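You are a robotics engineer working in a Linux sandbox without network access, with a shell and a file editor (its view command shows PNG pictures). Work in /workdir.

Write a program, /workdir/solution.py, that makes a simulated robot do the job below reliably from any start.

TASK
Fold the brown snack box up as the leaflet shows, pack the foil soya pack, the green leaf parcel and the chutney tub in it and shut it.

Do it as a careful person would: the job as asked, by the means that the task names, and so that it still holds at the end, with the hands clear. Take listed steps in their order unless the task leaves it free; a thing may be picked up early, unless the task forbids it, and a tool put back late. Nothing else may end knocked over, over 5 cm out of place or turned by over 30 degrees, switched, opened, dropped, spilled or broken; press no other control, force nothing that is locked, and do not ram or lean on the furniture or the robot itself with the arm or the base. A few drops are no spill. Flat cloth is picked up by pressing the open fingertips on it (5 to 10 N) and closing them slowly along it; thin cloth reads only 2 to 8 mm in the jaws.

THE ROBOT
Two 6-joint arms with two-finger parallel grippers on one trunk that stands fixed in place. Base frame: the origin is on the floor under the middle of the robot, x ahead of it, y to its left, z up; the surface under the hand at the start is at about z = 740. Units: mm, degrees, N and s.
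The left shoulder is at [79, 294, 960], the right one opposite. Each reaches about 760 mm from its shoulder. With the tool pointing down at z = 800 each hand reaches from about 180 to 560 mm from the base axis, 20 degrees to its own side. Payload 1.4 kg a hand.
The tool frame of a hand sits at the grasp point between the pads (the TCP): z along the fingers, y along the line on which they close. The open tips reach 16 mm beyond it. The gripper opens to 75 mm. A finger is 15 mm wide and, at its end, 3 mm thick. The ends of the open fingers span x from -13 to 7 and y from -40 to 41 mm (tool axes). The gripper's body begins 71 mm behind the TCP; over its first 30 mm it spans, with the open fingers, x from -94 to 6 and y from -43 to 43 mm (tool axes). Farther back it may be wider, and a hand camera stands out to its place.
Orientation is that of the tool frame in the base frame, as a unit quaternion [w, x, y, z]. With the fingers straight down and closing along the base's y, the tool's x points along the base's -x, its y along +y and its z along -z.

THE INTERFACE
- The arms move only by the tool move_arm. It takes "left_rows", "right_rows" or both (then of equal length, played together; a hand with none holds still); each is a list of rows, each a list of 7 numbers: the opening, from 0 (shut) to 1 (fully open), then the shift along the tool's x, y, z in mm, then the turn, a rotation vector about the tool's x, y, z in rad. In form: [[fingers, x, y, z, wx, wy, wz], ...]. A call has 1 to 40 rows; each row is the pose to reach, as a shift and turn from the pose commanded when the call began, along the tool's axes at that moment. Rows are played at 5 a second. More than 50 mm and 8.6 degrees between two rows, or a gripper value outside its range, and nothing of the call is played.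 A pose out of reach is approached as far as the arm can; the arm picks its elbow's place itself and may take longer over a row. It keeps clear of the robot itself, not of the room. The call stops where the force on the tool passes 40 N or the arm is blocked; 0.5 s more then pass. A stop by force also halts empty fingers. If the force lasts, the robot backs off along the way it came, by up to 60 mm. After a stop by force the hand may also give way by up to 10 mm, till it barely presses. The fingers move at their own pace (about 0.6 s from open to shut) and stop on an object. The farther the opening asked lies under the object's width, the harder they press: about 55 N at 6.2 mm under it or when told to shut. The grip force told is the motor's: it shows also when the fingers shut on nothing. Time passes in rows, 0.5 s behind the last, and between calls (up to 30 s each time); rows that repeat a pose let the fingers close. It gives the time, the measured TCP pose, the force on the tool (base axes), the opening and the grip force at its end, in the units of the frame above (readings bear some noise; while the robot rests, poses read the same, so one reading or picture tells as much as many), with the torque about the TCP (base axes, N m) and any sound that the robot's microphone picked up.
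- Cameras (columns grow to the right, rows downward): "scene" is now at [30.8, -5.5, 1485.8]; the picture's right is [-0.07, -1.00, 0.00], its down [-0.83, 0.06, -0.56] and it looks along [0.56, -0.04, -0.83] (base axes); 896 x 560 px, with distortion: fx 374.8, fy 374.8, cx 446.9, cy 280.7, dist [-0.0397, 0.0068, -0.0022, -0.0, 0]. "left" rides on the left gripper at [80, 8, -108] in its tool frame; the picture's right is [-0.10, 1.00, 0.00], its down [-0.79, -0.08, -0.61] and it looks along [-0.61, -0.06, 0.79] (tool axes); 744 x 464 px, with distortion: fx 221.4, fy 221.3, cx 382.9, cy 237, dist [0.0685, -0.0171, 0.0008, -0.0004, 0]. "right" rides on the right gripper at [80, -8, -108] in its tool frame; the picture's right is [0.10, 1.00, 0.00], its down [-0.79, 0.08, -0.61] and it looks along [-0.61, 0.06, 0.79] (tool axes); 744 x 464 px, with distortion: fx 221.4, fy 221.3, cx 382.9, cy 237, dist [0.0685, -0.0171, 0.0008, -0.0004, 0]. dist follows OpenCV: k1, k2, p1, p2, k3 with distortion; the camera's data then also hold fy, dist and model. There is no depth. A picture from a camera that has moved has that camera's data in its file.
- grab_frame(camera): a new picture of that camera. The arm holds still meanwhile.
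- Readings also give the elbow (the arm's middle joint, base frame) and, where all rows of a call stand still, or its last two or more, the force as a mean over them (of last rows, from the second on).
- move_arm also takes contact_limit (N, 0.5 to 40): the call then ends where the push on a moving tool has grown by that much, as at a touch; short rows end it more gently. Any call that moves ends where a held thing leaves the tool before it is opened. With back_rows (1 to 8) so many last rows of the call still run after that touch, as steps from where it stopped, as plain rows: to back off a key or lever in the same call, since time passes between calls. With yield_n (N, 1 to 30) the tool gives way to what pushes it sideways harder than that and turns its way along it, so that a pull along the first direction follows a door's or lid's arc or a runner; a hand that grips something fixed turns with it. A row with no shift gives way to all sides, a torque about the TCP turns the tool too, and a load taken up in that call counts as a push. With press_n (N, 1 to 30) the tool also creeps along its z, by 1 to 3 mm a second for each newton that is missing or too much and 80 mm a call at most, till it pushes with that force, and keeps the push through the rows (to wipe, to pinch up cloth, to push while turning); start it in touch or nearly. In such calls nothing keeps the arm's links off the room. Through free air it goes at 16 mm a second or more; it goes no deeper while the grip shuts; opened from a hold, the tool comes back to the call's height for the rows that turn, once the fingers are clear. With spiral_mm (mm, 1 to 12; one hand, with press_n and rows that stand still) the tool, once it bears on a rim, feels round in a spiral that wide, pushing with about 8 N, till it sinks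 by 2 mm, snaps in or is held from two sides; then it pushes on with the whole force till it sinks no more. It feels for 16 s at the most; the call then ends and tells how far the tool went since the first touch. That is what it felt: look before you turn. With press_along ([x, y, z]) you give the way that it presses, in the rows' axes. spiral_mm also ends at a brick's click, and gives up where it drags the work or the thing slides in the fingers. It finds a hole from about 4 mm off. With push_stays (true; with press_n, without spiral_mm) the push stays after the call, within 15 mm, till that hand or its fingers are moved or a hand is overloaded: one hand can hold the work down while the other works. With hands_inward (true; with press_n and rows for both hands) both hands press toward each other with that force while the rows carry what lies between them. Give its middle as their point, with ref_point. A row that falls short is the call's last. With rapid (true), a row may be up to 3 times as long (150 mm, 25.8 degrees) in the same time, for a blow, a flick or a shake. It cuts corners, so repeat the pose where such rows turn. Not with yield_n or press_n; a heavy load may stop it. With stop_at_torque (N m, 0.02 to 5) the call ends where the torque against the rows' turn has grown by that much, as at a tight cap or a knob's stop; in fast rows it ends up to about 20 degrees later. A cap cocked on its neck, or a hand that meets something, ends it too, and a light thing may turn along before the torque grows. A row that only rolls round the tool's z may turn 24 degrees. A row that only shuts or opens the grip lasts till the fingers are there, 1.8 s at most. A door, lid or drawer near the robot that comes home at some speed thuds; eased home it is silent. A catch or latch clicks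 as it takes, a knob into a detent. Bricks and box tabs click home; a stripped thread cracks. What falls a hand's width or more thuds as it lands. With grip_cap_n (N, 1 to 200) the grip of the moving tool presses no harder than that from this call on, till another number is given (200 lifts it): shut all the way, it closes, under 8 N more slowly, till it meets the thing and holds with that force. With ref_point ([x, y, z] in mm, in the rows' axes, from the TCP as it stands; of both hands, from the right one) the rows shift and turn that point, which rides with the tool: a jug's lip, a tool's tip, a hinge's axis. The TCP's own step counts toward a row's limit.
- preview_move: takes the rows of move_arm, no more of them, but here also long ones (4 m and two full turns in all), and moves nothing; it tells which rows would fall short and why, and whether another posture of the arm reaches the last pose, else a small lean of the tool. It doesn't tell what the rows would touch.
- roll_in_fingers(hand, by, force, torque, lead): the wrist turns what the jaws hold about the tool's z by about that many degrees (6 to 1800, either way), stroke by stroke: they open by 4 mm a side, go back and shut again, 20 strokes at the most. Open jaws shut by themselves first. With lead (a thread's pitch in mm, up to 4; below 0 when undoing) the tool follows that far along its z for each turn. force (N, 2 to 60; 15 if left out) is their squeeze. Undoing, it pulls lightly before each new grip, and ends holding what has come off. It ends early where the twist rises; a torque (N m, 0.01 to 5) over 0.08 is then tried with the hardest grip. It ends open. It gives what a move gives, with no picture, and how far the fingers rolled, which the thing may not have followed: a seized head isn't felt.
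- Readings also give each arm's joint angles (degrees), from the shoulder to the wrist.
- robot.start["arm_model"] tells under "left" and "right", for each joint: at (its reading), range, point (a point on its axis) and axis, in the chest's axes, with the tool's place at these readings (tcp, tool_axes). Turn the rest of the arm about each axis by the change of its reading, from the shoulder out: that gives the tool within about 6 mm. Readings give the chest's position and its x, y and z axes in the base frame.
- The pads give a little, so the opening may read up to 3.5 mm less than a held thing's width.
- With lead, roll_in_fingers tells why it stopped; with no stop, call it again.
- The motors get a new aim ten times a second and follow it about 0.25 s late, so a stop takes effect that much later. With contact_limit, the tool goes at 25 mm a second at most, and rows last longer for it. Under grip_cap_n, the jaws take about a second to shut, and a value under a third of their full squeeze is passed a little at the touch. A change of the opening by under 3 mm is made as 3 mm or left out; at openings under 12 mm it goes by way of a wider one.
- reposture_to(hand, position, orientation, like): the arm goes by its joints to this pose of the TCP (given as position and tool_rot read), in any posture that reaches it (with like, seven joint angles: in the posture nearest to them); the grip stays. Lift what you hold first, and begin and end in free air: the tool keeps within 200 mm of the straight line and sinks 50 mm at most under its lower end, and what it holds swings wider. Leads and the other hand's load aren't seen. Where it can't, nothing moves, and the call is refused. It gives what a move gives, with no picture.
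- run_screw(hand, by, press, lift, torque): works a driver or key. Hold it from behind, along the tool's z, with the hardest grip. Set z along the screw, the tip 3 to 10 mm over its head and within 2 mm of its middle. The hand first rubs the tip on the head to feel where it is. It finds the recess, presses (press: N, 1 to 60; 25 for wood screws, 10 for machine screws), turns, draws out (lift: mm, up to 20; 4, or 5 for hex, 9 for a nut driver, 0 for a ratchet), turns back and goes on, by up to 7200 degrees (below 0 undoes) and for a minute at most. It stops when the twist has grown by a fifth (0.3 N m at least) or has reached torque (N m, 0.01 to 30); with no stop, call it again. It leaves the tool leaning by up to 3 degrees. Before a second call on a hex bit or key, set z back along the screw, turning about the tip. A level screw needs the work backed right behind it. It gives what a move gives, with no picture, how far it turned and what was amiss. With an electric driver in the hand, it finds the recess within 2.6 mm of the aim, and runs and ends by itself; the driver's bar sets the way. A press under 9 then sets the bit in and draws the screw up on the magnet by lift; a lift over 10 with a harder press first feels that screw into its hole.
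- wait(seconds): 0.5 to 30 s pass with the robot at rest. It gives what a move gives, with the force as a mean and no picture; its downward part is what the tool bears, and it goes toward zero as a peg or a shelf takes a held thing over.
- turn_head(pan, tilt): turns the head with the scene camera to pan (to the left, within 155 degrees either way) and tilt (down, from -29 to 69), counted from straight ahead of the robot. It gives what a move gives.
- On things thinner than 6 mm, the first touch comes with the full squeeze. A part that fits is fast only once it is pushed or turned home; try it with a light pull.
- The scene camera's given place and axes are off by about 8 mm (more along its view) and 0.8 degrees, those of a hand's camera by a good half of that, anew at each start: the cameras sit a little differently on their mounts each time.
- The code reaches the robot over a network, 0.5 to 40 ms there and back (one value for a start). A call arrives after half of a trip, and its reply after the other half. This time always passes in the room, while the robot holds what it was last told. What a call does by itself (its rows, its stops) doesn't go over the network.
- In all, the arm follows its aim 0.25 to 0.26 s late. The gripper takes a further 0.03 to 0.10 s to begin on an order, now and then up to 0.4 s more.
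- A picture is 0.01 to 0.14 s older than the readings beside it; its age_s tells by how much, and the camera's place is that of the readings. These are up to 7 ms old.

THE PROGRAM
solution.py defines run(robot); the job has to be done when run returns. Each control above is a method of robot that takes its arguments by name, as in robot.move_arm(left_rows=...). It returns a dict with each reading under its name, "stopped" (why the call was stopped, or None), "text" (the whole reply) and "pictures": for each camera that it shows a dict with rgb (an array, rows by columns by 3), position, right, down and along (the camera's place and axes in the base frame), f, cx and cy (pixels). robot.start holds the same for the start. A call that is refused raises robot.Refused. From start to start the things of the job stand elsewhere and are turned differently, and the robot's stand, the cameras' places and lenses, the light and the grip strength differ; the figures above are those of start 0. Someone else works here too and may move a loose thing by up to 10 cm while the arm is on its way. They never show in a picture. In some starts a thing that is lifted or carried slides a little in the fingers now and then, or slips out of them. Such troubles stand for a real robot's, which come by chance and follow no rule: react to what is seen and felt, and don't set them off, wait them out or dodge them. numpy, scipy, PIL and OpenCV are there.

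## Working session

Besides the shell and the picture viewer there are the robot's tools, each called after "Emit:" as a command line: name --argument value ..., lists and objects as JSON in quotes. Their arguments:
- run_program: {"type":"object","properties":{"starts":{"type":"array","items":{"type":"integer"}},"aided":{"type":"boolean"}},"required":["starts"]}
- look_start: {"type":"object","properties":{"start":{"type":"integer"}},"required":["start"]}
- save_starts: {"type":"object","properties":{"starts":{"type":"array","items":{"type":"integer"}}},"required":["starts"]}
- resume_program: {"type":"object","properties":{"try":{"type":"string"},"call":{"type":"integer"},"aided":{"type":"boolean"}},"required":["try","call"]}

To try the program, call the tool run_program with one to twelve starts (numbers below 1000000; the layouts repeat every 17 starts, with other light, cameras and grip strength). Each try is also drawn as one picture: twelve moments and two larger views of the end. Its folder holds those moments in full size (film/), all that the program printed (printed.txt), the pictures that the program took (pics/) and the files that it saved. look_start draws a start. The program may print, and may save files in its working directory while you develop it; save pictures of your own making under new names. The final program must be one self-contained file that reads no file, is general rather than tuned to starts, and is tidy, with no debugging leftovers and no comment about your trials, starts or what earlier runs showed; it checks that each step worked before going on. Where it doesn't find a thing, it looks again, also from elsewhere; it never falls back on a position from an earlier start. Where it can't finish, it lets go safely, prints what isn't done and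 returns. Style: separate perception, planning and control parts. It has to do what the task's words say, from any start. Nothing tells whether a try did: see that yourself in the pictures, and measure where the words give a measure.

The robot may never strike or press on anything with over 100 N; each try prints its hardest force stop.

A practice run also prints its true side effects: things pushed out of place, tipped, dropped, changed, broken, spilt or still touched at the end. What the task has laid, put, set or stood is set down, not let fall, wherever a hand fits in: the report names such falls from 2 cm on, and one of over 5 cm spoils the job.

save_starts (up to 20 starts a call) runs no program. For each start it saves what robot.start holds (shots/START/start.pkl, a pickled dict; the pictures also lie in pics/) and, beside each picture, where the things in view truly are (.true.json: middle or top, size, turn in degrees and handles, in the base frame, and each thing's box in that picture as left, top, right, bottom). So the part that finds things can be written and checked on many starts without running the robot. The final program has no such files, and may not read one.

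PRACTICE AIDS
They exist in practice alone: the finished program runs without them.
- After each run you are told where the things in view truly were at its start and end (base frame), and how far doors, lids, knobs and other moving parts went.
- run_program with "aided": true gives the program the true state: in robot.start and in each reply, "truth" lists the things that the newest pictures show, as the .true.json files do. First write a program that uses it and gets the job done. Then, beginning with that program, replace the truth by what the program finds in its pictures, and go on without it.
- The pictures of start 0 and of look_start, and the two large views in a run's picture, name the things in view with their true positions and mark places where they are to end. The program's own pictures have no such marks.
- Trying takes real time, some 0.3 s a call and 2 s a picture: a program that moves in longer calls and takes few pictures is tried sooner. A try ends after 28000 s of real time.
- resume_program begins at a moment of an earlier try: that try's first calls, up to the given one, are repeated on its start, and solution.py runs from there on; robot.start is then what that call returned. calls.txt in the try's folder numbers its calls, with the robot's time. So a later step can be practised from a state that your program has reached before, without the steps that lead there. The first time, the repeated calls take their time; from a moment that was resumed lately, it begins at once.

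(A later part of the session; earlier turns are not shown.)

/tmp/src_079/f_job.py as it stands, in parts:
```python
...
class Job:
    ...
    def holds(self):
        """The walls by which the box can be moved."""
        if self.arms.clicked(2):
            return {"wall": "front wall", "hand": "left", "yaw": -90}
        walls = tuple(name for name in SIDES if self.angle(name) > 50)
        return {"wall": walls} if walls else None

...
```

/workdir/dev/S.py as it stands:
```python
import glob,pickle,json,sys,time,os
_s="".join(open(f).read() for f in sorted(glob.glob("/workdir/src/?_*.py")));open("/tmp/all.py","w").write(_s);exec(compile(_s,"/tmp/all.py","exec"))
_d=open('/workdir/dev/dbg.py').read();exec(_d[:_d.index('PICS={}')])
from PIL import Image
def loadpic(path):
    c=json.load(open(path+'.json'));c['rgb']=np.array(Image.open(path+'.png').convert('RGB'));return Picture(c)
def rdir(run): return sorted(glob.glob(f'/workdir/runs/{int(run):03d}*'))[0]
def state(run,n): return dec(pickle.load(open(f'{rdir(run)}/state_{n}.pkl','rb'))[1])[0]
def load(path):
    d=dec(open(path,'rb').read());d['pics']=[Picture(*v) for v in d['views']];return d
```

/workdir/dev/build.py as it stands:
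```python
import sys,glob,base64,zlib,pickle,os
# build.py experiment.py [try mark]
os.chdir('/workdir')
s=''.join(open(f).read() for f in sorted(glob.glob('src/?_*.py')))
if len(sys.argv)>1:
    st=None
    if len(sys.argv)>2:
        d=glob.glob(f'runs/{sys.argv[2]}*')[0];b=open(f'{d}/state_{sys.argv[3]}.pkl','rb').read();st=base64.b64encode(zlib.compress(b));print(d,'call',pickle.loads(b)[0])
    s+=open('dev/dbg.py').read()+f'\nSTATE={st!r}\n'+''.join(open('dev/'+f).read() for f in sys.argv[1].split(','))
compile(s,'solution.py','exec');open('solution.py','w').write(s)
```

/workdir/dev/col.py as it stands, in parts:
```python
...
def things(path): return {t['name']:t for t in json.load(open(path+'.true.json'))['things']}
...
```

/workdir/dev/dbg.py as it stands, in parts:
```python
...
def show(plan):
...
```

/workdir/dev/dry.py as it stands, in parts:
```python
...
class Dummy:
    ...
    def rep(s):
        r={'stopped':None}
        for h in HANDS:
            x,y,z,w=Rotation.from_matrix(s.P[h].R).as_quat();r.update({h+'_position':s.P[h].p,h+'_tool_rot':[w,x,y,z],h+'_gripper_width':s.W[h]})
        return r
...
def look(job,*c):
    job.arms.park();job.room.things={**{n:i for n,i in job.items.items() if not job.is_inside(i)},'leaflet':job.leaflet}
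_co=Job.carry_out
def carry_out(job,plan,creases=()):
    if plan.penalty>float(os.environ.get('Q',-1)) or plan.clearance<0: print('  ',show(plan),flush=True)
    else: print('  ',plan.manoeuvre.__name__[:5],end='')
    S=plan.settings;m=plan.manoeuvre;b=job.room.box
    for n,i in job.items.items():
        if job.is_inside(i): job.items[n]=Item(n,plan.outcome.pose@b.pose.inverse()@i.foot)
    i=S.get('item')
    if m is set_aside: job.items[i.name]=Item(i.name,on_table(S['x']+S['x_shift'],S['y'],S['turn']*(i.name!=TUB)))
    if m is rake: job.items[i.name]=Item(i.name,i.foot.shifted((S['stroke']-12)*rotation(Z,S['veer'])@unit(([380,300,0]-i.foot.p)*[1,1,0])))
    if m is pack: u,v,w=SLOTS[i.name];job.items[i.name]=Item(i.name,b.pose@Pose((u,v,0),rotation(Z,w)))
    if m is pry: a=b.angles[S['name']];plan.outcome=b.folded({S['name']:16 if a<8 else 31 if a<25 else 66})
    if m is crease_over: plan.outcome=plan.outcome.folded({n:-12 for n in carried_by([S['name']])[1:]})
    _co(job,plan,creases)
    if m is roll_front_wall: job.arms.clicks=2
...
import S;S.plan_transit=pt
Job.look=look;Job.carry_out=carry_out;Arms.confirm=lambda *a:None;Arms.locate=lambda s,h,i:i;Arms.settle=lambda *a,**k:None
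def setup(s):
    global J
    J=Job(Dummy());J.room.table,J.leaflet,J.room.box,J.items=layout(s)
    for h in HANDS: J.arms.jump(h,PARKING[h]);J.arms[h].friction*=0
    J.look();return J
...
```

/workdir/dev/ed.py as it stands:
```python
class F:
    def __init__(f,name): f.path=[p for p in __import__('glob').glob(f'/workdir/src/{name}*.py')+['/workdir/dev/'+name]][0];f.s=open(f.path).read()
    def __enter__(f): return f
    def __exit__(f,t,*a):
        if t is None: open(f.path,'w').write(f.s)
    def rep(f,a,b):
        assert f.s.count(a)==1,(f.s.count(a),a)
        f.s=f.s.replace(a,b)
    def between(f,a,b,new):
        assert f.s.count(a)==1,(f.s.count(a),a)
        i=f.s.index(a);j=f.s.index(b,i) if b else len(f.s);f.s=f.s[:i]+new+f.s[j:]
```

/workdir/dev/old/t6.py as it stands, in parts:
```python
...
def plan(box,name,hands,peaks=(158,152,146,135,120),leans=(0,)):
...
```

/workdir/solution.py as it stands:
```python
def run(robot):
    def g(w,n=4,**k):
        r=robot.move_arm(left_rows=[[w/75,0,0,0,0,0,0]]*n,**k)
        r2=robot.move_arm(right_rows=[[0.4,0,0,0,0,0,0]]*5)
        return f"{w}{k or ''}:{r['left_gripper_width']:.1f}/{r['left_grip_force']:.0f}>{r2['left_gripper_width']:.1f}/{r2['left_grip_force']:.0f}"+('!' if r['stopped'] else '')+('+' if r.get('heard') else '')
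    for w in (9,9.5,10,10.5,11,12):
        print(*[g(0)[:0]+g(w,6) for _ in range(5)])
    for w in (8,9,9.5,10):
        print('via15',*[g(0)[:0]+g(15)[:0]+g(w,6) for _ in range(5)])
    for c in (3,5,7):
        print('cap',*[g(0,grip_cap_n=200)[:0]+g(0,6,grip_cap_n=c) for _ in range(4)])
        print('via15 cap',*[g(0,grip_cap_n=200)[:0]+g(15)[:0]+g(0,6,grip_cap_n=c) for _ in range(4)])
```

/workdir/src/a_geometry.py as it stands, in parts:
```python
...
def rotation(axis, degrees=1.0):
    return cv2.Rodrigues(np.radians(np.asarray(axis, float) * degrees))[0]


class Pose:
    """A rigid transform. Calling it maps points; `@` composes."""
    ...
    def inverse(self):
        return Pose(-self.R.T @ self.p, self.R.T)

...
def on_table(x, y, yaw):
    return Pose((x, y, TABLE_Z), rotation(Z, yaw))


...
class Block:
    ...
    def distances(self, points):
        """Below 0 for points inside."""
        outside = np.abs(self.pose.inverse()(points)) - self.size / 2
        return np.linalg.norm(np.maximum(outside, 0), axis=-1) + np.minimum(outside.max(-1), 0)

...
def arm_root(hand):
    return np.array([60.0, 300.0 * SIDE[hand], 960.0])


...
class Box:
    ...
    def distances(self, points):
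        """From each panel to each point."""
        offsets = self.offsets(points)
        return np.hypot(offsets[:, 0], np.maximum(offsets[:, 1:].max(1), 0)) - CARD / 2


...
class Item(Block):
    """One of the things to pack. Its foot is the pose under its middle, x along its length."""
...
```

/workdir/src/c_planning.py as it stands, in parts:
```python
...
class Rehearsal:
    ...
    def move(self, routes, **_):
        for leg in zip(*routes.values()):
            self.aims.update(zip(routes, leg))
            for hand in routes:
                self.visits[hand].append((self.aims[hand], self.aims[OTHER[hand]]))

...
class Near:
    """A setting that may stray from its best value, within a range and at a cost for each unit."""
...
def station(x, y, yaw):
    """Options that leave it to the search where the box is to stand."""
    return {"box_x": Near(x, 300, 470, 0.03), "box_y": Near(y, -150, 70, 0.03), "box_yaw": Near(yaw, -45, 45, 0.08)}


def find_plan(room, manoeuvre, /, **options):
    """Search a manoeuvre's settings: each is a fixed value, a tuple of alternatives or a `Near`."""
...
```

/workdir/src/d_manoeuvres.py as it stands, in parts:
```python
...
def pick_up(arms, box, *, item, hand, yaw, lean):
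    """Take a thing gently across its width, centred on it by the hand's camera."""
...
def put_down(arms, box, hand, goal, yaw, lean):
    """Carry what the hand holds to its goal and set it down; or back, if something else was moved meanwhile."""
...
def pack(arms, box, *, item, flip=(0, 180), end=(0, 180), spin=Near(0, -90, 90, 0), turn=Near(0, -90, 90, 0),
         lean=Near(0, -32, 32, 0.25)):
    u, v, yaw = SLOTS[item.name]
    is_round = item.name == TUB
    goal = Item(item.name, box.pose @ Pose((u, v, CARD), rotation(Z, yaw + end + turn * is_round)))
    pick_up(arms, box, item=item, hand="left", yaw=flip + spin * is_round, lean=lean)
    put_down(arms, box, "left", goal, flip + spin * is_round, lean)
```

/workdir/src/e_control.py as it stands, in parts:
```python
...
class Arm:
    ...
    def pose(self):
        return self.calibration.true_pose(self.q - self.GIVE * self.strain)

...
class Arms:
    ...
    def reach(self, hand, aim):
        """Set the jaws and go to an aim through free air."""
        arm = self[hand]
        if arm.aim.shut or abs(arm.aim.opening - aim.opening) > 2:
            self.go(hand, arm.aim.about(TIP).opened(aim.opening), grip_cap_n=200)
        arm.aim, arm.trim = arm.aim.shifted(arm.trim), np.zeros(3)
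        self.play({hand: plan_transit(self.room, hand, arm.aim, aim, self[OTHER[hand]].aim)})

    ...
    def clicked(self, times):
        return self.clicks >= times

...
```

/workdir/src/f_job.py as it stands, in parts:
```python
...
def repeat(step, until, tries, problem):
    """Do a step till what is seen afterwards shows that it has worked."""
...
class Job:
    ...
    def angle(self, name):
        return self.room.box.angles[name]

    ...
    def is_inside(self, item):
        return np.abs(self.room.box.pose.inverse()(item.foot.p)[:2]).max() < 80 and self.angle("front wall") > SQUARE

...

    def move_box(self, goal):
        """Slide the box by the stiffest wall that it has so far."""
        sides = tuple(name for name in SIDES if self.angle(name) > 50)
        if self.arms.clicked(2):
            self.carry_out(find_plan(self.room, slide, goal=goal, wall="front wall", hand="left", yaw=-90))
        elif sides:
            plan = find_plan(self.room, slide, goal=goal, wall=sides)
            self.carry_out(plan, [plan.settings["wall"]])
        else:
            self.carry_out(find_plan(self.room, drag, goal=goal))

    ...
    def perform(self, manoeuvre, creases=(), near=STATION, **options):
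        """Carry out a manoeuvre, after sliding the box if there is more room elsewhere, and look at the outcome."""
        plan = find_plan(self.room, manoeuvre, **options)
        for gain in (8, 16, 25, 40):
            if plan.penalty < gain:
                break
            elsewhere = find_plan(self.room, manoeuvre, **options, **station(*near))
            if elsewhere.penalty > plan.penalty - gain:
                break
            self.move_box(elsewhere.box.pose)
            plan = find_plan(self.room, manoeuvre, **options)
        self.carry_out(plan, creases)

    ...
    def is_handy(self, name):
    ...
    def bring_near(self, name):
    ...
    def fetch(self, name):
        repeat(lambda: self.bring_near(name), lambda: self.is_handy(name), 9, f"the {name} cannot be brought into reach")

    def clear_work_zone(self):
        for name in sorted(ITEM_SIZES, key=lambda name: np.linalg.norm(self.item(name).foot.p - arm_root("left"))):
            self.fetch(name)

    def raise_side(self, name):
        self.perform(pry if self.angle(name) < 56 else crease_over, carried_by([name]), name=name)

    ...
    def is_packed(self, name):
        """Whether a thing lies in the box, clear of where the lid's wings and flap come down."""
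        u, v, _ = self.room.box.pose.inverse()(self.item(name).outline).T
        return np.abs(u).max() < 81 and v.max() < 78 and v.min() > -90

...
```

```bash
cd /workdir/dev; python - <<'E'
from ed import F
with F('f') as f:
    f.between('    def move_box(self, goal):','    def carry_out','''    def plan_to_move_box(self, goal):
        """The box is slid by the stiffest wall that it has so far."""
        sides = tuple(name for name in SIDES if self.angle(name) > 50)
        if self.arms.clicked(2):
            return find_plan(self.room, slide, goal=goal, wall="front wall", hand="left", yaw=-90)
        return find_plan(self.room, slide, goal=goal, wall=sides) if sides else find_plan(self.room, drag, goal=goal)

''')
    f.rep('''            self.move_box(elsewhere.box.pose)
''','''            move = self.plan_to_move_box(elsewhere.box.pose)
            if move.clearance < LEAST_CLEARANCE:
                break
            self.carry_out(move, [name for name in SIDES if name == move.settings.get("wall")])
''')
with F('dry.py') as f:
    f.rep("h+'_gripper_width':s.W[h]}","h+'_gripper_width':s.W[h],h+'_grip_force':0}")
    f.rep("Arms.confirm=lambda *a:None","Arms.moved_things=lambda *a:set()")
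E
export OMP_NUM_THREADS=1; (Q=15 python dry.py 0,1,2,3,4,5,6,7,8 3 > /tmp/d1 2>&1 &  Q=15 python dry.py 9,10,11,12,13,14,15,16 3 > /tmp/d2 2>&1; wait); cat /tmp/d1 /tmp/d2 | sed 's/   */ /g' | cut -c1-200
```

```text
LAYOUT 0 table 283.0 487.0 leaflet [ 722. -188.] -4 440
 set_a set_a pry pry left yaw90 tilt25 along-35 lean41 RS P15 
 pry left yaw90 tilt25 along-32 lean39 RS P17 
 slide creas pry pry pry creas calls 76 rows 936 cpu 12
LAYOUT 1 table 190.0 398.0 leaflet [ 628. -176.] -5 436
 set_a pry pry pry creas slide pry pry pry creas calls 66 rows 854 cpu 10
LAYOUT 2 table 247.0 359.0 leaflet [ 697. -151.] -4 447
 set_a pry pry pry creas slide pry pry pry creas calls 66 rows 902 cpu 7
LAYOUT 3 table 265.0 344.0 leaflet [ 651. -359.] 0 442
 set_a set_a pry right yaw90 tilt-25 along26 lean34 RS P23 
 drag pry pry creas pry pry pry creas calls 74 rows 922 cpu 13
LAYOUT 4 table 162.0 416.0 leaflet [ 514. -233.] 14 401
 set_a set_a set_a pry pry pry creas slide pry pry pry creas calls 87 rows 1007 cpu 12
LAYOUT 5 table 188.0 391.0 leaflet [ 610. -221.] 2 439
 set_a set_a pry pry pry creas pry pry pry creas calls 67 rows 817 cpu 5
LAYOUT 6 table 239.0 461.0 leaflet [ 705. -230.] 9 438
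 set_a pry pry pry creas pry pry pry creas calls 57 rows 774 cpu 8
LAYOUT 7 table 190.0 520.0 leaflet [624. 30.] -18 445
 pry pry pry creas slide pry pry pry creas calls 55 rows 777 cpu 8
LAYOUT 8 table 283.0 350.0 leaflet [ 749. -162.] -4 435
 set_a rake set_a drag right across-54 roll-90 percent75 ->(409,12,45) P20 
 pry pry pry creas pry pry pry creas calls 81 rows 1024 cpu 19
LAYOUT 9 table 178.0 347.0 leaflet [ 522. -453.] -27 422
 set_a set_a set_a pry pry pry creas slide pry pry pry creas calls 87 rows 1028 cpu 6
LAYOUT 10 table 244.0 311.0 leaflet [ 656. -403.] 3 435
 set_a set_a rake set_aside x320 x_shift35 right flip0 spin56 lean-25 tub(577,-73,0) y190 P19 zone:1 spacing:1
 pry pry pry creas pry pry pry creas calls 84 rows 973 cpu 10
LAYOUT 11 table 286.0 294.0 leaflet [ 722. -260.] 1 425
 set_a set_a rake rake rake set_aside x320 x_shift35 turn-3 left flip0 lean-35 leaf(589,23,-61) y190 P25 spacing:0 zone:2
 rake left roll0 swing-35 veer-80 leaf(355,190,-3) P20 
 pry pry pry creas slide pry pry pry creas calls 111 rows 1359 cpu 16
LAYOUT 12 table 251.0 458.0 leaflet [ 648. -360.] -27 339
 set_a set_a pry pry pry creas slide pry pry pry creas calls 76 rows 949 cpu 11
LAYOUT 13 table 153.0 411.0 leaflet [ 603. -101.] 0 433
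 set_a set_a set_a pry pry pry creas slide pry pry pry creas calls 87 rows 1022 cpu 12
LAYOUT 14 table 280.0 353.0 leaflet [ 767. -347.] 4 451
 set_a rake rake rake set_a set_aside x380 x_shift-20 left flip0 spin-90 lean-37 soya(360,200,0) y200 P34 CT:-2 spacing:2
 set_aside x380 x_shift-20 left flip0 spin-90 lean-37 soya(360,200,0) y200 P34 CT:-2 spacing:2
 set_aside x380 x_shift-20 left flip0 spin-90 lean-37 soya(360,200,0) y200 P34 CT:-2 spacing:2
 set_aside x380 x_shift-20 left flip0 spin-90 lean-37 soya(360,200,0) y200 P34 CT:-2 spacing:2
 set_aside x380 x_shift-20 left flip0 spin-90 lean-37 soya(360,200,0) y200 P34 CT:-2 spacing:2
FAILED the foil soya pack cannot be brought into reach
 calls 89 rows 686 cpu 20
LAYOUT 15 table 230.0 402.0 leaflet [ 584. -432.] -33 374
 set_a set_a rake rake set_a pry pry pry creas slide pry pry pry creas calls 99 rows 1167 cpu 16
LAYOUT 16 table 191.0 454.0 leaflet [ 593. -133.] 12 425
 set_a set_a pry pry pry creas slide pry pry right yaw-90 tilt-19 lean35 RS P16 
 pry right yaw-90 tilt-24 lean36 RS P16 
 creas calls 77 rows 900 cpu 9
```

```bash
cd /workdir/dev; python - <<'E'
from ed import F
with F('c') as f:
    f.rep('''    def hide_robot(self''','''    def without(self, names):
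        room = copy(self)
        room.things = {name: thing for name, thing in self.things.items() if name not in names}
        return room

    def hide_robot(self''')
with F('a') as f:
    f.rep("from functools","from copy import copy\nfrom functools")
with F('d') as f:
    f.rep("SLOTS = {TUB: (7, -54, 0), SOYA: (-36, 12, 79), LEAF: (43, 12, 101)}","SLOTS = {SOYA: (-36, 12, 79), LEAF: (43, 12, 101), TUB: (7, -54, 0)}")
    f.between('def pack(arms',None,'''def pack(arms, box, *, item, flip=(0, 180), end=(0, 180), spin=Near(0, -90, 90, 0), lean=Near(0, -32, 32, 0.25)):
    u, v, turn = SLOTS[item.name]
    yaw = flip + spin * (item.name == TUB)
    pick_up(arms, box, item=item, hand="left", yaw=yaw, lean=lean)
    put_down(arms, box, "left", Item(item.name, box.pose @ Pose((u, v, CARD), rotation(Z, turn + end - yaw))), yaw, lean)
''')
with F('f') as f:
    f.rep('''        self.items = {}

''','''        self.items = {}
        self.packed = {}

''')
    f.between('    def plan_to_move_box','    def carry_out','''    def holds(self):
        """The walls by which the box can be slid."""
        if self.arms.clicked(2):
            return {"wall": "front wall", "hand": "left", "yaw": -90}
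        walls = tuple(name for name in SIDES if self.angle(name) > 50)
        return {"wall": walls} if walls else {}

''')
    f.between('            elsewhere = find_plan','            if move.clearance','''            holds = self.holds()
            places = station(*near) if holds else {**station(*near), "box_yaw": self.room.box.pose.yaw}
            elsewhere = find_plan(self.room, manoeuvre, **options, **places)
            if elsewhere.penalty > plan.penalty - gain:
                break
            move = find_plan(self.room, slide if holds else drag, goal=elsewhere.box.pose, **holds)
''')
    f.between('    def is_handy','    def bring_near','''    def is_handy(self, name, room):
        """Whether the left hand can pick a thing up from above."""
        item, yaws = self.item(name), tuple(range(0, 360, 45 if name == TUB else 180))
        return find_plan(room, pick_up, item=item, hand="left", yaw=yaws, lean=Near(0, -15, 15, 0)).clearance > 0

    def lies_ready(self, name):
        """Whether a thing is out of the box's way, in full view and in reach."""
        item = self.item(name)
        return (item.foot.p[0] > 272 and WORK_ZONE.distances(item.outline).min() > -16
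                and self.is_handy(name, self.room.without(ITEM_SIZES)))

''')
    f.between('    def fetch(self','    def raise_side(','''    def clear_work_zone(self):
        for name in sorted(ITEM_SIZES, key=lambda name: np.linalg.norm(self.item(name).foot.p - arm_root("left"))):
            repeat(lambda: self.bring_near(name), lambda: self.lies_ready(name), 9, f"the {name} cannot be put aside")

''')
    f.between('    def is_packed','    def shut_lid','''    def is_packed(self, name):
        """Whether a thing lies in the box, clear of where wings and flap come down. There it may be out of sight."""
        if name in self.items or not self.packed.get(name):
            u, v, _ = self.room.box.pose.inverse()(self.item(name).outline).T
            self.packed[name] = np.abs(u).max() < 81 and v.max() < 78 and v.min() > -90
        return self.packed[name]

    def pack_next(self):
        waiting = [name for name in SLOTS if not self.is_packed(name)]
        handy = [name for name in waiting if self.is_inside(self.item(name)) or self.is_handy(name, self.room)]
        if handy:
            self.perform(pack, item=self.item(handy[0]))
        else:
            self.bring_near(waiting[0])

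    def pack_items(self):
        repeat(self.pack_next, lambda: all(map(self.is_packed, SLOTS)), 14, "not all things get into the box")

''')
E
sed -n '/def perform/,/self.carry_out(plan, creases)/p' ../src/f_job.py
```

```text
    def perform(self, manoeuvre, creases=(), near=STATION, **options):
        """Carry out a manoeuvre, after sliding the box if there is more room elsewhere, and look at the outcome."""
        plan = find_plan(self.room, manoeuvre, **options)
        for gain in (8, 16, 25, 40):
            if plan.penalty < gain:
                break
            holds = self.holds()
            places = station(*near) if holds else {**station(*near), "box_yaw": self.room.box.pose.yaw}
            elsewhere = find_plan(self.room, manoeuvre, **options, **places)
            if elsewhere.penalty > plan.penalty - gain:
                break
            move = find_plan(self.room, slide if holds else drag, goal=elsewhere.box.pose, **holds)
            if move.clearance < LEAST_CLEARANCE:
                break
            self.carry_out(move, [name for name in SIDES if name == move.settings.get("wall")])
            plan = find_plan(self.room, manoeuvre, **options)
        self.carry_out(plan, creases)
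```

```bash
cd /workdir/dev; python - <<'E'
from ed import F
with F('d') as f:
    f.rep("SLOTS = {SOYA: (-36, 12, 79), LEAF: (43, 12, 101), TUB: (7, -54, 0)}","SLOTS = {SOYA: (-36, 13, 77), LEAF: (43, 13, 103), TUB: (7, -56, 0)}")
E
export OMP_NUM_THREADS=1; cat > /tmp/a.py <<'E'
from dry import *
J=setup(2)
J.room.box=Box(on_table(400,-15,5),{**ROLLED,**{n:90 for n in PANELS if 'side' in n or 'ear' in n or 'wing' in n},'flap':60,'back wall':28})
J.items={SOYA:Item(SOYA,on_table(380,260,0)),LEAF:Item(LEAF,on_table(500,260,0)),TUB:Item(TUB,on_table(400,330,0))};J.look()
for n in SLOTS: print(show(find_plan(J.room,pack,item=J.items[n])))
E
python - </tmp/a.py;  (Q=15 python dry.py 8,10,14 3 > /tmp/d1 2>&1 &  Q=15 python dry.py 11 > /tmp/d2 2>&1; wait); cat /tmp/d1 /tmp/d2 | sed 's/   */ /g' | cut -c1-200
```

```text
pack flip0 end180 spin-67 lean-7 soya(380,260,0) P2 
pack flip0 end180 spin-69 lean-7 leaf(500,260,0) P2 
pack flip0 end0 spin-21 lean-15 tub(400,330,0) P4 
LAYOUT 8 table 283.0 350.0 leaflet [ 749. -162.] -4 435
 set_a rake set_a drag pry pry pry creas pry pry pry creas calls 81 rows 1001 cpu 15
LAYOUT 10 table 244.0 311.0 leaflet [ 656. -403.] 3 435
 set_a set_a rake set_aside x320 x_shift35 right flip0 spin56 lean-25 tub(577,-73,0) y190 P19 zone:1 spacing:1
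 pry pry pry creas pry pry pry creas calls 84 rows 973 cpu 12
LAYOUT 14 table 280.0 353.0 leaflet [ 767. -347.] 4 451
 set_a rake rake rake set_a pry pry pry creas slide pry pry pry creas calls 94 rows 1209 cpu 22
LAYOUT 11 table 286.0 294.0 leaflet [ 722. -260.] 1 425
 set_a set_a rake rake rake set_aside x320 x_shift35 turn-3 left flip0 lean-35 leaf(589,23,-61) y190 P25 spacing:0 zone:2
 pry pry pry creas slide pry pry pry creas slide fold_ fold_ fold_ fold_ slide roll_ raise slide fold_ slide fold_ fold_ pack pack pack shut_ calls 354 rows 3447 cpu 73
```

```bash
cd /workdir/dev; python build.py w.py
```

```text
(no output)
```

Emit:
run_program --starts '[17,18,20,21,23,24,25,26,28,29,32,33]' --aided true

```text
start 17: the program ran to its end; ended at 448 s after 264 calls; force stops 0; side effects: none; picture: runs/081_start17/film.png
truly, at the start (base frame, mm): brown snack box middle [456.0, -72.0, 741.0], turned -165.0 degrees; foil soya pack middle [407.0, 190.0, 750.0], turned 29.0 degrees; brown snack box inside top [456.0, -74.0, 743.0], turned -165.0 degrees; green leaf parcel middle [540.0, 312.0, 750.0], turned 55.0 degrees; chutney tub middle [661.0, 146.0, 750.0], turned -19.0 degrees; brown snack box inner wall middle [409.0, 99.0, 741.0], turned to -0.0 degrees (shut 90.0, open 0.0); brown snack box right side middle [346.0, -102.0, 741.0], turned to 0.0 degrees (shut 90.0, open 0.0); brown snack box right front ear middle [316.0, 11.0, 741.0], turned to -0.0 degrees (shut 90.0, open 0.0); brown snack box wall top middle [417.0, 71.0, 741.0], turned to -0.0 degrees (shut 90.0, open 0.0); brown snack box right back ear middle [378.0, -215.0, 741.0], turned to 0.0 degrees (shut 90.0, open 0.0); brown snack box front wall middle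 [425.0, 42.0, 741.0], turned to -0.0 degrees (shut 90.0, open 0.0); brown snack box left front ear middle [534.0, 71.0, 741.0], turned to -0.0 degrees (shut 90.0, open 0.0); brown snack box back wall middle [487.0, -186.0, 741.0], turned to -0.0 degrees (shut 90.0, open 0.0); brown snack box right lid wing middle [418.0, -326.0, 741.0], turned to 0.0 degrees (shut 90.0, open 0.0); brown snack box left side middle [565.0, -43.0, 741.0], turned to 0.0 degrees (shut 90.0, open 0.0); brown snack box lid middle [516.0, -295.0, 741.0], turned to 0.0 degrees (shut 90.0, open 0.0)
truly, at the end (base frame, mm): brown snack box middle [424.0, -69.0, 741.0], turned -164.0 degrees; foil soya pack middle [367.0, 267.0, 750.0], turned 0.0 degrees; brown snack box inside top [425.0, -71.0, 743.0], turned -164.0 degrees; green leaf parcel middle [540.0, 312.0, 750.0], turned 55.0 degrees; chutney tub middle [485.0, 218.0, 750.0], turned -35.0 degrees; brown snack box right lid wing middle [389.0, -323.0, 742.0], turned to 0.0 degrees (shut 90.0, open 0.0); brown snack box right back ear middle [365.0, -208.0, 767.0], turned to -1.1 degrees (shut 90.0, open 0.0); brown snack box lid flap middle [516.0, -396.0, 742.0], turned to 0.0 degrees (shut 90.0, open 0.0); brown snack box lid middle [487.0, -292.0, 742.0], turned to -0.1 degrees (shut 90.0, open 0.0); brown snack box back wall middle [456.0, -183.0, 742.0], turned to 0.1 degrees (shut 90.0, open 0.0); brown snack box right side middle [334.0, -94.0, 767.0], turned to 72.8 degrees (shut 90.0, open 0.0); brown snack box inner wall middle [377.0, 102.0, 742.0], turned to -0.0 degrees (shut 90.0, open 0.0); brown snack box left lid wing middle [587.0, -267.0, 742.0], turned to 0.0 degrees (shut 90.0, open 0.0)
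truly, parts that move: brown snack box inner wall turns from 90 (shut) to 0 (open) degrees: -0 at the start, -0 to -0 on the way, -0 at the end; brown snack box right side turns from 90 (shut) to 0 (open) degrees: 0 at the start, 0 to 136.7 on the way, 72.8 at the end; brown snack box right front ear turns from 90 (shut) to 0 (open) degrees: -0 at the start, -2.5 to -0 on the way, -1.1 at the end; brown snack box wall top turns from 90 (shut) to 0 (open) degrees: -0 at the start, -0 to -0 on the way, -0 at the end; brown snack box right back ear turns from 90 (shut) to 0 (open) degrees: 0 at the start, -2.5 to 0 on the way, -1.1 at the end; brown snack box front wall turns from 90 (shut) to 0 (open) degrees: -0 at the start, -0 to 0.1 on the way, 0.1 at the end; brown snack box left front ear turns from 90 (shut) to 0 (open) degrees: -0 at the start, -0 to 0.1 on the way, 0.1 at the end; brown snack box back wall turns from 90 (shut) to 0 (open) degrees: -0 at the start, -0 to 0.1 on the way, 0.1 at the end

start 18: the program ran to its end; ended at 962 s after 544 calls; force stops 0; side effects: none; picture: runs/081_start18/film.png
truly, at the start (base frame, mm): brown snack box middle [335.0, -58.0, 741.0], turned 178.0 degrees; foil soya pack middle [301.0, 226.0, 750.0], turned 67.0 degrees; brown snack box inside top [334.0, -59.0, 743.0], turned 178.0 degrees; green leaf parcel middle [465.0, 278.0, 750.0], turned -94.0 degrees; chutney tub middle [539.0, 15.0, 750.0], turned -43.0 degrees; brown snack box right side middle [221.0, -53.0, 741.0], turned to 0.0 degrees (shut 90.0, open 0.0); brown snack box right back ear middle [217.0, -170.0, 741.0], turned to 0.0 degrees (shut 90.0, open 0.0); brown snack box right front ear middle [227.0, 65.0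, 741.0], turned to -0.0 degrees (shut 90.0, open 0.0); brown snack box back wall middle [330.0, -176.0, 741.0], turned to -0.0 degrees (shut 90.0, open 0.0); brown snack box front wall middle [339.0, 61.0, 741.0], turned to -0.0 degrees (shut 90.0, open 0.0); brown snack box inner wall middle [342.0, 120.0, 741.0], turned to -0.0 degrees (shut 90.0, open 0.0); brown snack box wall top middle [341.0, 90.0, 741.0], turned to -0.0 degrees (shut 90.0, open 0.0); brown snack box left side middle [448.0, -62.0, 741.0], turned to 0.0 degrees (shut 90.0, open 0.0); brown snack box left back ear middle [443.0, -180.0, 741.0], turned to 0.0 degrees (shut 90.0, open 0.0); brown snack box left front ear middle [452.0, 55.0, 741.0], turned to -0.0 degrees (shut 90.0, open 0.0); brown snack box right lid wing middle [222.0, -288.0, 741.0], turned to 0.0 degrees (shut 90.0, open 0.0)
truly, at the end (base frame, mm): brown snack box middle [404.0, -104.0, 741.0], turned 148.0 degrees; foil soya pack middle [301.0, 226.0, 750.0], turned 67.0 degrees; brown snack box inside top [403.0, -105.0, 743.0], turned 148.0 degrees; green leaf parcel middle [465.0, 278.0, 750.0], turned -94.0 degrees; chutney tub middle [392.0, 251.0, 750.0], turned -46.0 degrees; brown snack box lid flap middle [223.0, -392.0, 742.0], turned to 0.0 degrees (shut 90.0, open 0.0); brown snack box left lid wing middle [366.0, -357.0, 742.0], turned to 0.2 degrees (shut 90.0, open 0.0); brown snack box lid middle [281.0, -300.0, 741.0], turned to 0.0 degrees (shut 90.0, open 0.0); brown snack box right lid wing middle [192.0, -248.0, 742.0], turned to 0.1 degrees (shut 90.0, open 0.0); brown snack box back wall middle [341.0, -204.0, 741.0], turned to -0.0 degrees (shut 90.0, open 0.0); brown snack box left back ear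 middle [406.0, -209.0, 769.0], turned to 89.9 degrees (shut 90.0, open 0.0); brown snack box right back ear middle [308.0, -148.0, 769.0], turned to 90.4 degrees (shut 90.0, open 0.0); brown snack box left side middle [478.0, -150.0, 768.0], turned to 88.7 degrees (shut 90.0, open 0.0); brown snack box right side middle [330.0, -58.0, 768.0], turned to 88.7 degrees (shut 90.0, open 0.0)
truly, parts that move: brown snack box right side turns from 90 (shut) to 0 (open) degrees: 0 at the start, 0 to 154.7 on the way, 88.7 at the end; brown snack box right back ear turns from 90 (shut) to 0 (open) degrees: 0 at the start, -54 to 161.9 on the way, 90.4 at the end; brown snack box right front ear turns from 90 (shut) to 0 (open) degrees: -0 at the start, -53.6 to 162.8 on the way, 89.7 at the end; brown snack box back wall turns from 90 (shut) to 0 (open) degrees: -0 at the start, -1.2 to 0.4 on the way, -0 at the end; brown snack box front wall turns from 90 (shut) to 0 (open) degrees: -0 at the start, -0 to 89.9 on the way, 89.6 at the end; brown snack box inner wall turns from 90 (shut) to 0 (open) degrees: -0 at the start, -0 to 105.4 on the way, 99.2 at the end; brown snack box wall top turns from 90 (shut) to 0 (open) degrees: -0 at the start, -0.2 to 92.8 on the way, 79.9 at the end; brown snack box left side turns from 90 (shut) to 0 (open) degrees: 0 at the start, 0 to 144.8 on the way, 88.7 at the end

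start 20: the program ran to its end; ended at 1462 s after 848 calls; force stops 0; side effects: none; picture: runs/081_start20/film.png
truly, at the start (base frame, mm): brown snack box middle [509.0, -126.0, 741.0], turned 172.0 degrees; foil soya pack middle [446.0, 175.0, 750.0], turned 6.0 degrees; brown snack box inside top [509.0, -128.0, 743.0], turned 172.0 degrees; green leaf parcel middle [575.0, 243.0, 750.0], turned 90.0 degrees; chutney tub middle [635.0, 39.0, 750.0], turned -131.0 degrees; brown snack box right side middle [397.0, -111.0, 741.0], turned to 0.0 degrees (shut 90.0, open 0.0); brown snack box right front ear middle [413.0, 6.0, 741.0], turned to -0.0 degrees (shut 90.0, open 0.0); brown snack box right back ear middle [382.0, -227.0, 741.0], turned to 0.0 degrees (shut 90.0, open 0.0); brown snack box front wall middle [525.0, -9.0, 741.0], turned to -0.0 degrees (shut 90.0, open 0.0); brown snack box back wall middle [493.0, -243.0, 741.0], turned to -0.0 degrees (shut 90.0, open 0.0); brown snack box wall top middle [529.0, 21.0, 741.0], turned to -0.0 degrees (shut 90.0, open 0.0); brown snack box right lid wing middle [376.0, -345.0, 741.0], turned to 0.0 degrees (shut 90.0, open 0.0); brown snack box inner wall middle [533.0, 50.0, 741.0], turned to -0.0 degrees (shut 90.0, open 0.0); cup rack middle [415.0, 785.0, 748.0], turned -90.0 degrees
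truly, at the end (base frame, mm): brown snack box back wall middle [399.0, -109.0, 768.0], turned to 87.7 degrees (shut 90.0, open 0.0); brown snack box wall top middle [387.0, 72.0, 795.0], turned to 80.1 degrees (shut 90.0, open 0.0); brown snack box front wall middle [387.0, 75.0, 768.0], turned to 89.6 degrees (shut 90.0, open 0.0); cup rack middle [415.0, 785.0, 748.0], turned -90.0 degrees; brown snack box inner wall middle [387.0, 68.0, 770.0], turned to 99.0 degrees (shut 90.0, open 0.0); brown snack box lid flap middle [388.0, 63.0, 771.0], turned to 86.9 degrees (shut 90.0, open 0.0)
truly, parts that move: brown snack box right side turns from 90 (shut) to 0 (open) degrees: 0 at the start, 0 to 155.4 on the way, 89.4 at the end; brown snack box right front ear turns from 90 (shut) to 0 (open) degrees: -0 at the start, -55.7 to 162.5 on the way, 89.9 at the end; brown snack box right back ear turns from 90 (shut) to 0 (open) degrees: 0 at the start, -56.1 to 161.9 on the way, 89.8 at the end; brown snack box front wall turns from 90 (shut) to 0 (open) degrees: -0 at the start, -1.4 to 90.4 on the way, 89.6 at the end; brown snack box back wall turns from 90 (shut) to 0 (open) degrees: -0 at the start, -2.2 to 90.5 on the way, 87.7 at the end; brown snack box wall top turns from 90 (shut) to 0 (open) degrees: -0 at the start, -0.2 to 96.6 on the way, 80.1 at the end; brown snack box right lid wing turns from 90 (shut) to 0 (open) degrees: 0 at the start, -1 to 152 on the way, 88 at the end; brown snack box inner wall turns from 90 (shut) to 0 (open) degrees: -0 at the start, -0 to 107.3 on the way, 99 at the end

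start 21: the program ran to its end; ended at 756 s after 426 calls; force stops 0; side effects: none; picture: runs/081_start21/film.png
truly, at the start (base frame, mm): brown snack box middle [296.0, -70.0, 741.0], turned -179.0 degrees; foil soya pack middle [253.0, 212.0, 750.0], turned 150.0 degrees; brown snack box inside top [296.0, -72.0, 743.0], turned -179.0 degrees; green leaf parcel middle [410.0, 191.0, 750.0], turned -70.0 degrees; chutney tub middle [598.0, 119.0, 750.0], turned -119.0 degrees; brown snack box left side middle [409.0, -69.0, 741.0], turned to 0.0 degrees (shut 90.0, open 0.0); brown snack box back wall middle [297.0, -189.0, 741.0], turned to -0.0 degrees (shut 90.0, open 0.0); brown snack box front wall middle [294.0, 48.0, 741.0], turned to -0.0 degrees (shut 90.0, open 0.0); brown snack box left back ear middle [410.0, -186.0, 741.0], turned to 0.0 degrees (shut 90.0, open 0.0); brown snack box right side middle [182.0, -72.0, 741.0], turned to 0.0 degrees (shut 90.0, open 0.0); brown snack box inner wall middle [293.0, 107.0, 741.0], turned to -0.0 degrees (shut 90.0, open 0.0); brown snack box left front ear middle [407.0, 49.0, 741.0], turned to -0.0 degrees (shut 90.0, open 0.0); brown snack box wall top middle [294.0, 78.0, 741.0], turned to -0.0 degrees (shut 90.0, open 0.0); brown snack box right back ear middle [184.0, -189.0, 741.0], turned to 0.0 degrees (shut 90.0, open 0.0); brown snack box right front ear middle [181.0, 46.0, 741.0], turned to -0.0 degrees (shut 90.0, open 0.0); brown snack box lid middle [299.0, -302.0, 741.0], turned to 0.0 degrees (shut 90.0, open 0.0)
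truly, at the end (base frame, mm): brown snack box middle [369.0, -78.0, 742.0], turned -176.0 degrees; foil soya pack middle [321.0, 282.0, 750.0], turned -174.0 degrees; brown snack box inside top [369.0, -80.0, 743.0], turned -176.0 degrees; green leaf parcel middle [496.0, 274.0, 750.0], turned 0.0 degrees; chutney tub middle [476.0, 213.0, 750.0], turned -120.0 degrees; brown snack box right lid wing middle [282.0, -319.0, 742.0], turned to 0.1 degrees (shut 90.0, open 0.0); brown snack box lid flap middle [392.0, -417.0, 742.0], turned to 0.0 degrees (shut 90.0, open 0.0); brown snack box lid middle [385.0, -309.0, 741.0], turned to 0.0 degrees (shut 90.0, open 0.0); brown snack box right back ear middle [316.0, -170.0, 770.0], turned to 90.5 degrees (shut 90.0, open 0.0); brown snack box left lid wing middle [487.0, -306.0, 742.0], turned to 0.0 degrees (shut 90.0, open 0.0); brown snack box back wall middle [377.0, -196.0, 742.0], turned to 0.0 degrees (shut 90.0, open 0.0); brown snack box left back ear middle [435.0, -163.0, 771.0], turned to 89.3 degrees (shut 90.0, open 0.0); brown snack box right side middle [281.0, -84.0, 768.0], turned to 85.0 degrees (shut 90.0, open 0.0); leaflet middle [607.0, -193.0, 873.0], turned -77.0 degrees; brown snack box inner wall middle [358.0, 99.0, 742.0], turned to 0.1 degrees (shut 90.0, open 0.0); cup rack middle [265.0, 835.0, 748.0], turned -90.0 degrees
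truly, parts that move: brown snack box left side turns from 90 (shut) to 0 (open) degrees: 0 at the start, 0 to 145.8 on the way, 84.5 at the end; brown snack box back wall turns from 90 (shut) to 0 (open) degrees: -0 at the start, -0.6 to 0.1 on the way, 0 at the end; brown snack box front wall turns from 90 (shut) to 0 (open) degrees: -0 at the start, -0.1 to 0.4 on the way, -0.1 at the end; brown snack box left back ear turns from 90 (shut) to 0 (open) degrees: 0 at the start, -22.7 to 155.4 on the way, 89.3 at the end; brown snack box right side turns from 90 (shut) to 0 (open) degrees: 0 at the start, 0 to 149.5 on the way, 85 at the end; brown snack box inner wall turns from 90 (shut) to 0 (open) degrees: -0 at the start, -0 to 0.2 on the way, 0.1 at the end; brown snack box left front ear turns from 90 (shut) to 0 (open) degrees: -0 at the start, -22.4 to 162.5 on the way, 90.1 at the end; brown snack box wall top turns from 90 (shut) to 0 (open) degrees: -0 at the start, -0.2 to -0 on the way, -0.1 at the end

start 23: the program ran to its end; ended at 863 s after 482 calls; force stops 0; side effects: none; picture: runs/081_start23/film.png
truly, at the start (base frame, mm): brown snack box middle [414.0, -35.0, 741.0], turned 146.0 degrees; foil soya pack middle [343.0, 250.0, 750.0], turned 120.0 degrees; brown snack box inside top [413.0, -37.0, 743.0], turned 146.0 degrees; green leaf parcel middle [519.0, 263.0, 750.0], turned 127.0 degrees; chutney tub middle [639.0, 199.0, 750.0], turned -158.0 degrees; brown snack box right back ear middle [254.0, -69.0, 741.0], turned to 0.0 degrees (shut 90.0, open 0.0); brown snack box right side middle [321.0, 29.0, 741.0], turned to 0.0 degrees (shut 90.0, open 0.0); brown snack box back wall middle [347.0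, -133.0, 741.0], turned to -0.0 degrees (shut 90.0, open 0.0); brown snack box right lid wing middle [197.0, -171.0, 741.0], turned to 0.0 degrees (shut 90.0, open 0.0); brown snack box lid middle [284.0, -226.0, 741.0], turned to -0.0 degrees (shut 90.0, open 0.0); brown snack box right front ear middle [387.0, 126.0, 741.0], turned to -0.0 degrees (shut 90.0, open 0.0); brown snack box left back ear middle [441.0, -196.0, 741.0], turned to 0.0 degrees (shut 90.0, open 0.0); brown snack box front wall middle [481.0, 62.0, 741.0], turned to -0.0 degrees (shut 90.0, open 0.0); brown snack box left side middle [507.0, -99.0, 741.0], turned to -0.0 degrees (shut 90.0, open 0.0); brown snack box wall top middle [498.0, 87.0, 741.0], turned to -0.0 degrees (shut 90.0, open 0.0); brown snack box left lid wing middle [366.0, -287.0, 741.0], turned to 0.0 degrees (shut 90.0, open 0.0)
truly, at the end (base frame, mm): brown snack box middle [405.0, -77.0, 741.0], turned 156.0 degrees; foil soya pack middle [343.0, 250.0, 750.0], turned 120.0 degrees; brown snack box inside top [405.0, -79.0, 743.0], turned 156.0 degrees; green leaf parcel middle [519.0, 263.0, 750.0], turned 127.0 degrees; chutney tub middle [432.0, 283.0, 750.0], turned -159.0 degrees; brown snack box left lid wing middle [405.0, -334.0, 742.0], turned to 0.2 degrees (shut 90.0, open 0.0); brown snack box left back ear middle [422.0, -181.0, 768.0], turned to 89.9 degrees (shut 90.0, open 0.0); brown snack box lid middle [312.0, -289.0, 741.0], turned to 0.0 degrees (shut 90.0, open 0.0); brown snack box back wall middle [358.0, -186.0, 741.0], turned to -0.0 degrees (shut 90.0, open 0.0); brown snack box left side middle [485.0, -112.0, 768.0], turned to 89.5 degrees (shut 90.0, open 0.0); brown snack box right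 back ear middle [317.0, -134.0, 769.0], turned to 91.0 degrees (shut 90.0, open 0.0); brown snack box lid flap middle [268.0, -388.0, 742.0], turned to 0.0 degrees (shut 90.0, open 0.0); brown snack box right lid wing middle [217.0, -251.0, 742.0], turned to 0.1 degrees (shut 90.0, open 0.0); brown snack box right side middle [326.0, -42.0, 768.0], turned to 88.7 degrees (shut 90.0, open 0.0); brown snack box left front ear middle [494.0, -20.0, 768.0], turned to 89.6 degrees (shut 90.0, open 0.0); brown snack box wall top middle [441.0, 4.0, 795.0], turned to 80.2 degrees (shut 90.0, open 0.0)
truly, parts that move: brown snack box right back ear turns from 90 (shut) to 0 (open) degrees: 0 at the start, -46.4 to 163 on the way, 91 at the end; brown snack box right side turns from 90 (shut) to 0 (open) degrees: 0 at the start, 0 to 152.6 on the way, 88.7 at the end; brown snack box back wall turns from 90 (shut) to 0 (open) degrees: -0 at the start, -1.9 to 0.1 on the way, -0 at the end; brown snack box right lid wing turns from 90 (shut) to 0 (open) degrees: 0 at the start, 0 to 0.1 on the way, 0.1 at the end; brown snack box lid turns from 90 (shut) to 0 (open) degrees: -0 at the start, -0.1 to 0.1 on the way, 0 at the end; brown snack box right front ear turns from 90 (shut) to 0 (open) degrees: -0 at the start, -45.9 to 161.6 on the way, 89.9 at the end; brown snack box left back ear turns from 90 (shut) to 0 (open) degrees: 0 at the start, -35.2 to 158.4 on the way, 89.9 at the end; brown snack box front wall turns from 90 (shut) to 0 (open) degrees: -0 at the start, -0.4 to 89.8 on the way, 89.6 at the end

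start 24: the program ran to its end; ended at 930 s after 488 calls; force stops 1, the hardest at 40 N; side effects: none; picture: runs/081_start24/film.png
truly, at the start (base frame, mm): brown snack box middle [342.0, -2.0, 741.0], turned -165.0 degrees; foil soya pack middle [311.0, 342.0, 750.0], turned -113.0 degrees; brown snack box inside top [343.0, -4.0, 743.0], turned -165.0 degrees; green leaf parcel middle [491.0, 335.0, 750.0], turned 63.0 degrees; chutney tub middle [460.0, 206.0, 750.0], turned -74.0 degrees; brown snack box right side middle [233.0, -32.0, 741.0], turned to 0.0 degrees (shut 90.0, open 0.0); brown snack box right front ear middle [203.0, 82.0, 741.0], turned to -0.0 degrees (shut 90.0, open 0.0); brown snack box front wall middle [311.0, 112.0, 741.0], turned to -0.0 degrees (shut 90.0, open 0.0); brown snack box wall top middle [304.0, 141.0, 741.0], turned to -0.0 degrees (shut 90.0, open 0.0); brown snack box inner wall middle [296.0, 169.0, 741.0], turned to -0.0 degrees (shut 90.0, open 0.0); brown snack box right back ear middle [264.0, -145.0, 741.0], turned to 0.0 degrees (shut 90.0, open 0.0); brown snack box back wall middle [373.0, -116.0, 741.0], turned to -0.0 degrees (shut 90.0, open 0.0); brown snack box left side middle [452.0, 27.0, 741.0], turned to 0.0 degrees (shut 90.0, open 0.0); brown snack box left front ear middle [421.0, 141.0, 741.0], turned to -0.0 degrees (shut 90.0, open 0.0); brown snack box left back ear middle [482.0, -86.0, 741.0], turned to 0.0 degrees (shut 90.0, open 0.0); brown snack box right lid wing middle [305.0, -256.0, 741.0], turned to 0.0 degrees (shut 90.0, open 0.0)
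truly, at the end (base frame, mm): brown snack box middle [408.0, -78.0, 741.0], turned 155.0 degrees; foil soya pack middle [311.0, 342.0, 750.0], turned -113.0 degrees; brown snack box inside top [407.0, -79.0, 743.0], turned 155.0 degrees; green leaf parcel middle [491.0, 335.0, 750.0], turned 63.0 degrees; chutney tub middle [460.0, 206.0, 750.0], turned -74.0 degrees; brown snack box wall top middle [445.0, 2.0, 795.0], turned to 79.6 degrees (shut 90.0, open 0.0); brown snack box inner wall middle [444.0, -1.0, 770.0], turned to 99.5 degrees (shut 90.0, open 0.0); brown snack box front wall middle [447.0, 5.0, 768.0], turned to 89.6 degrees (shut 90.0, open 0.0); brown snack box right front ear middle [393.0, 27.0, 769.0], turned to 89.6 degrees (shut 90.0, open 0.0); brown snack box left side middle [486.0, -115.0, 768.0], turned to 90.3 degrees (shut 90.0, open 0.0); brown snack box right side middle [329.0, -41.0, 768.0], turned to 88.8 degrees (shut 90.0, open 0.0); brown snack box left back ear middle [421.0, -182.0, 768.0], turned to 89.8 degrees (shut 90.0, open 0.0); brown snack box right back ear middle [318.0, -133.0, 769.0], turned to 90.4 degrees (shut 90.0, open 0.0); brown snack box back wall middle [357.0, -185.0, 741.0], turned to -0.0 degrees (shut 90.0, open 0.0); leaflet middle [700.0, -6.0, 873.0], turned -108.0 degrees; brown snack box lid middle [308.0, -287.0, 741.0], turned to 0.0 degrees (shut 90.0, open 0.0)
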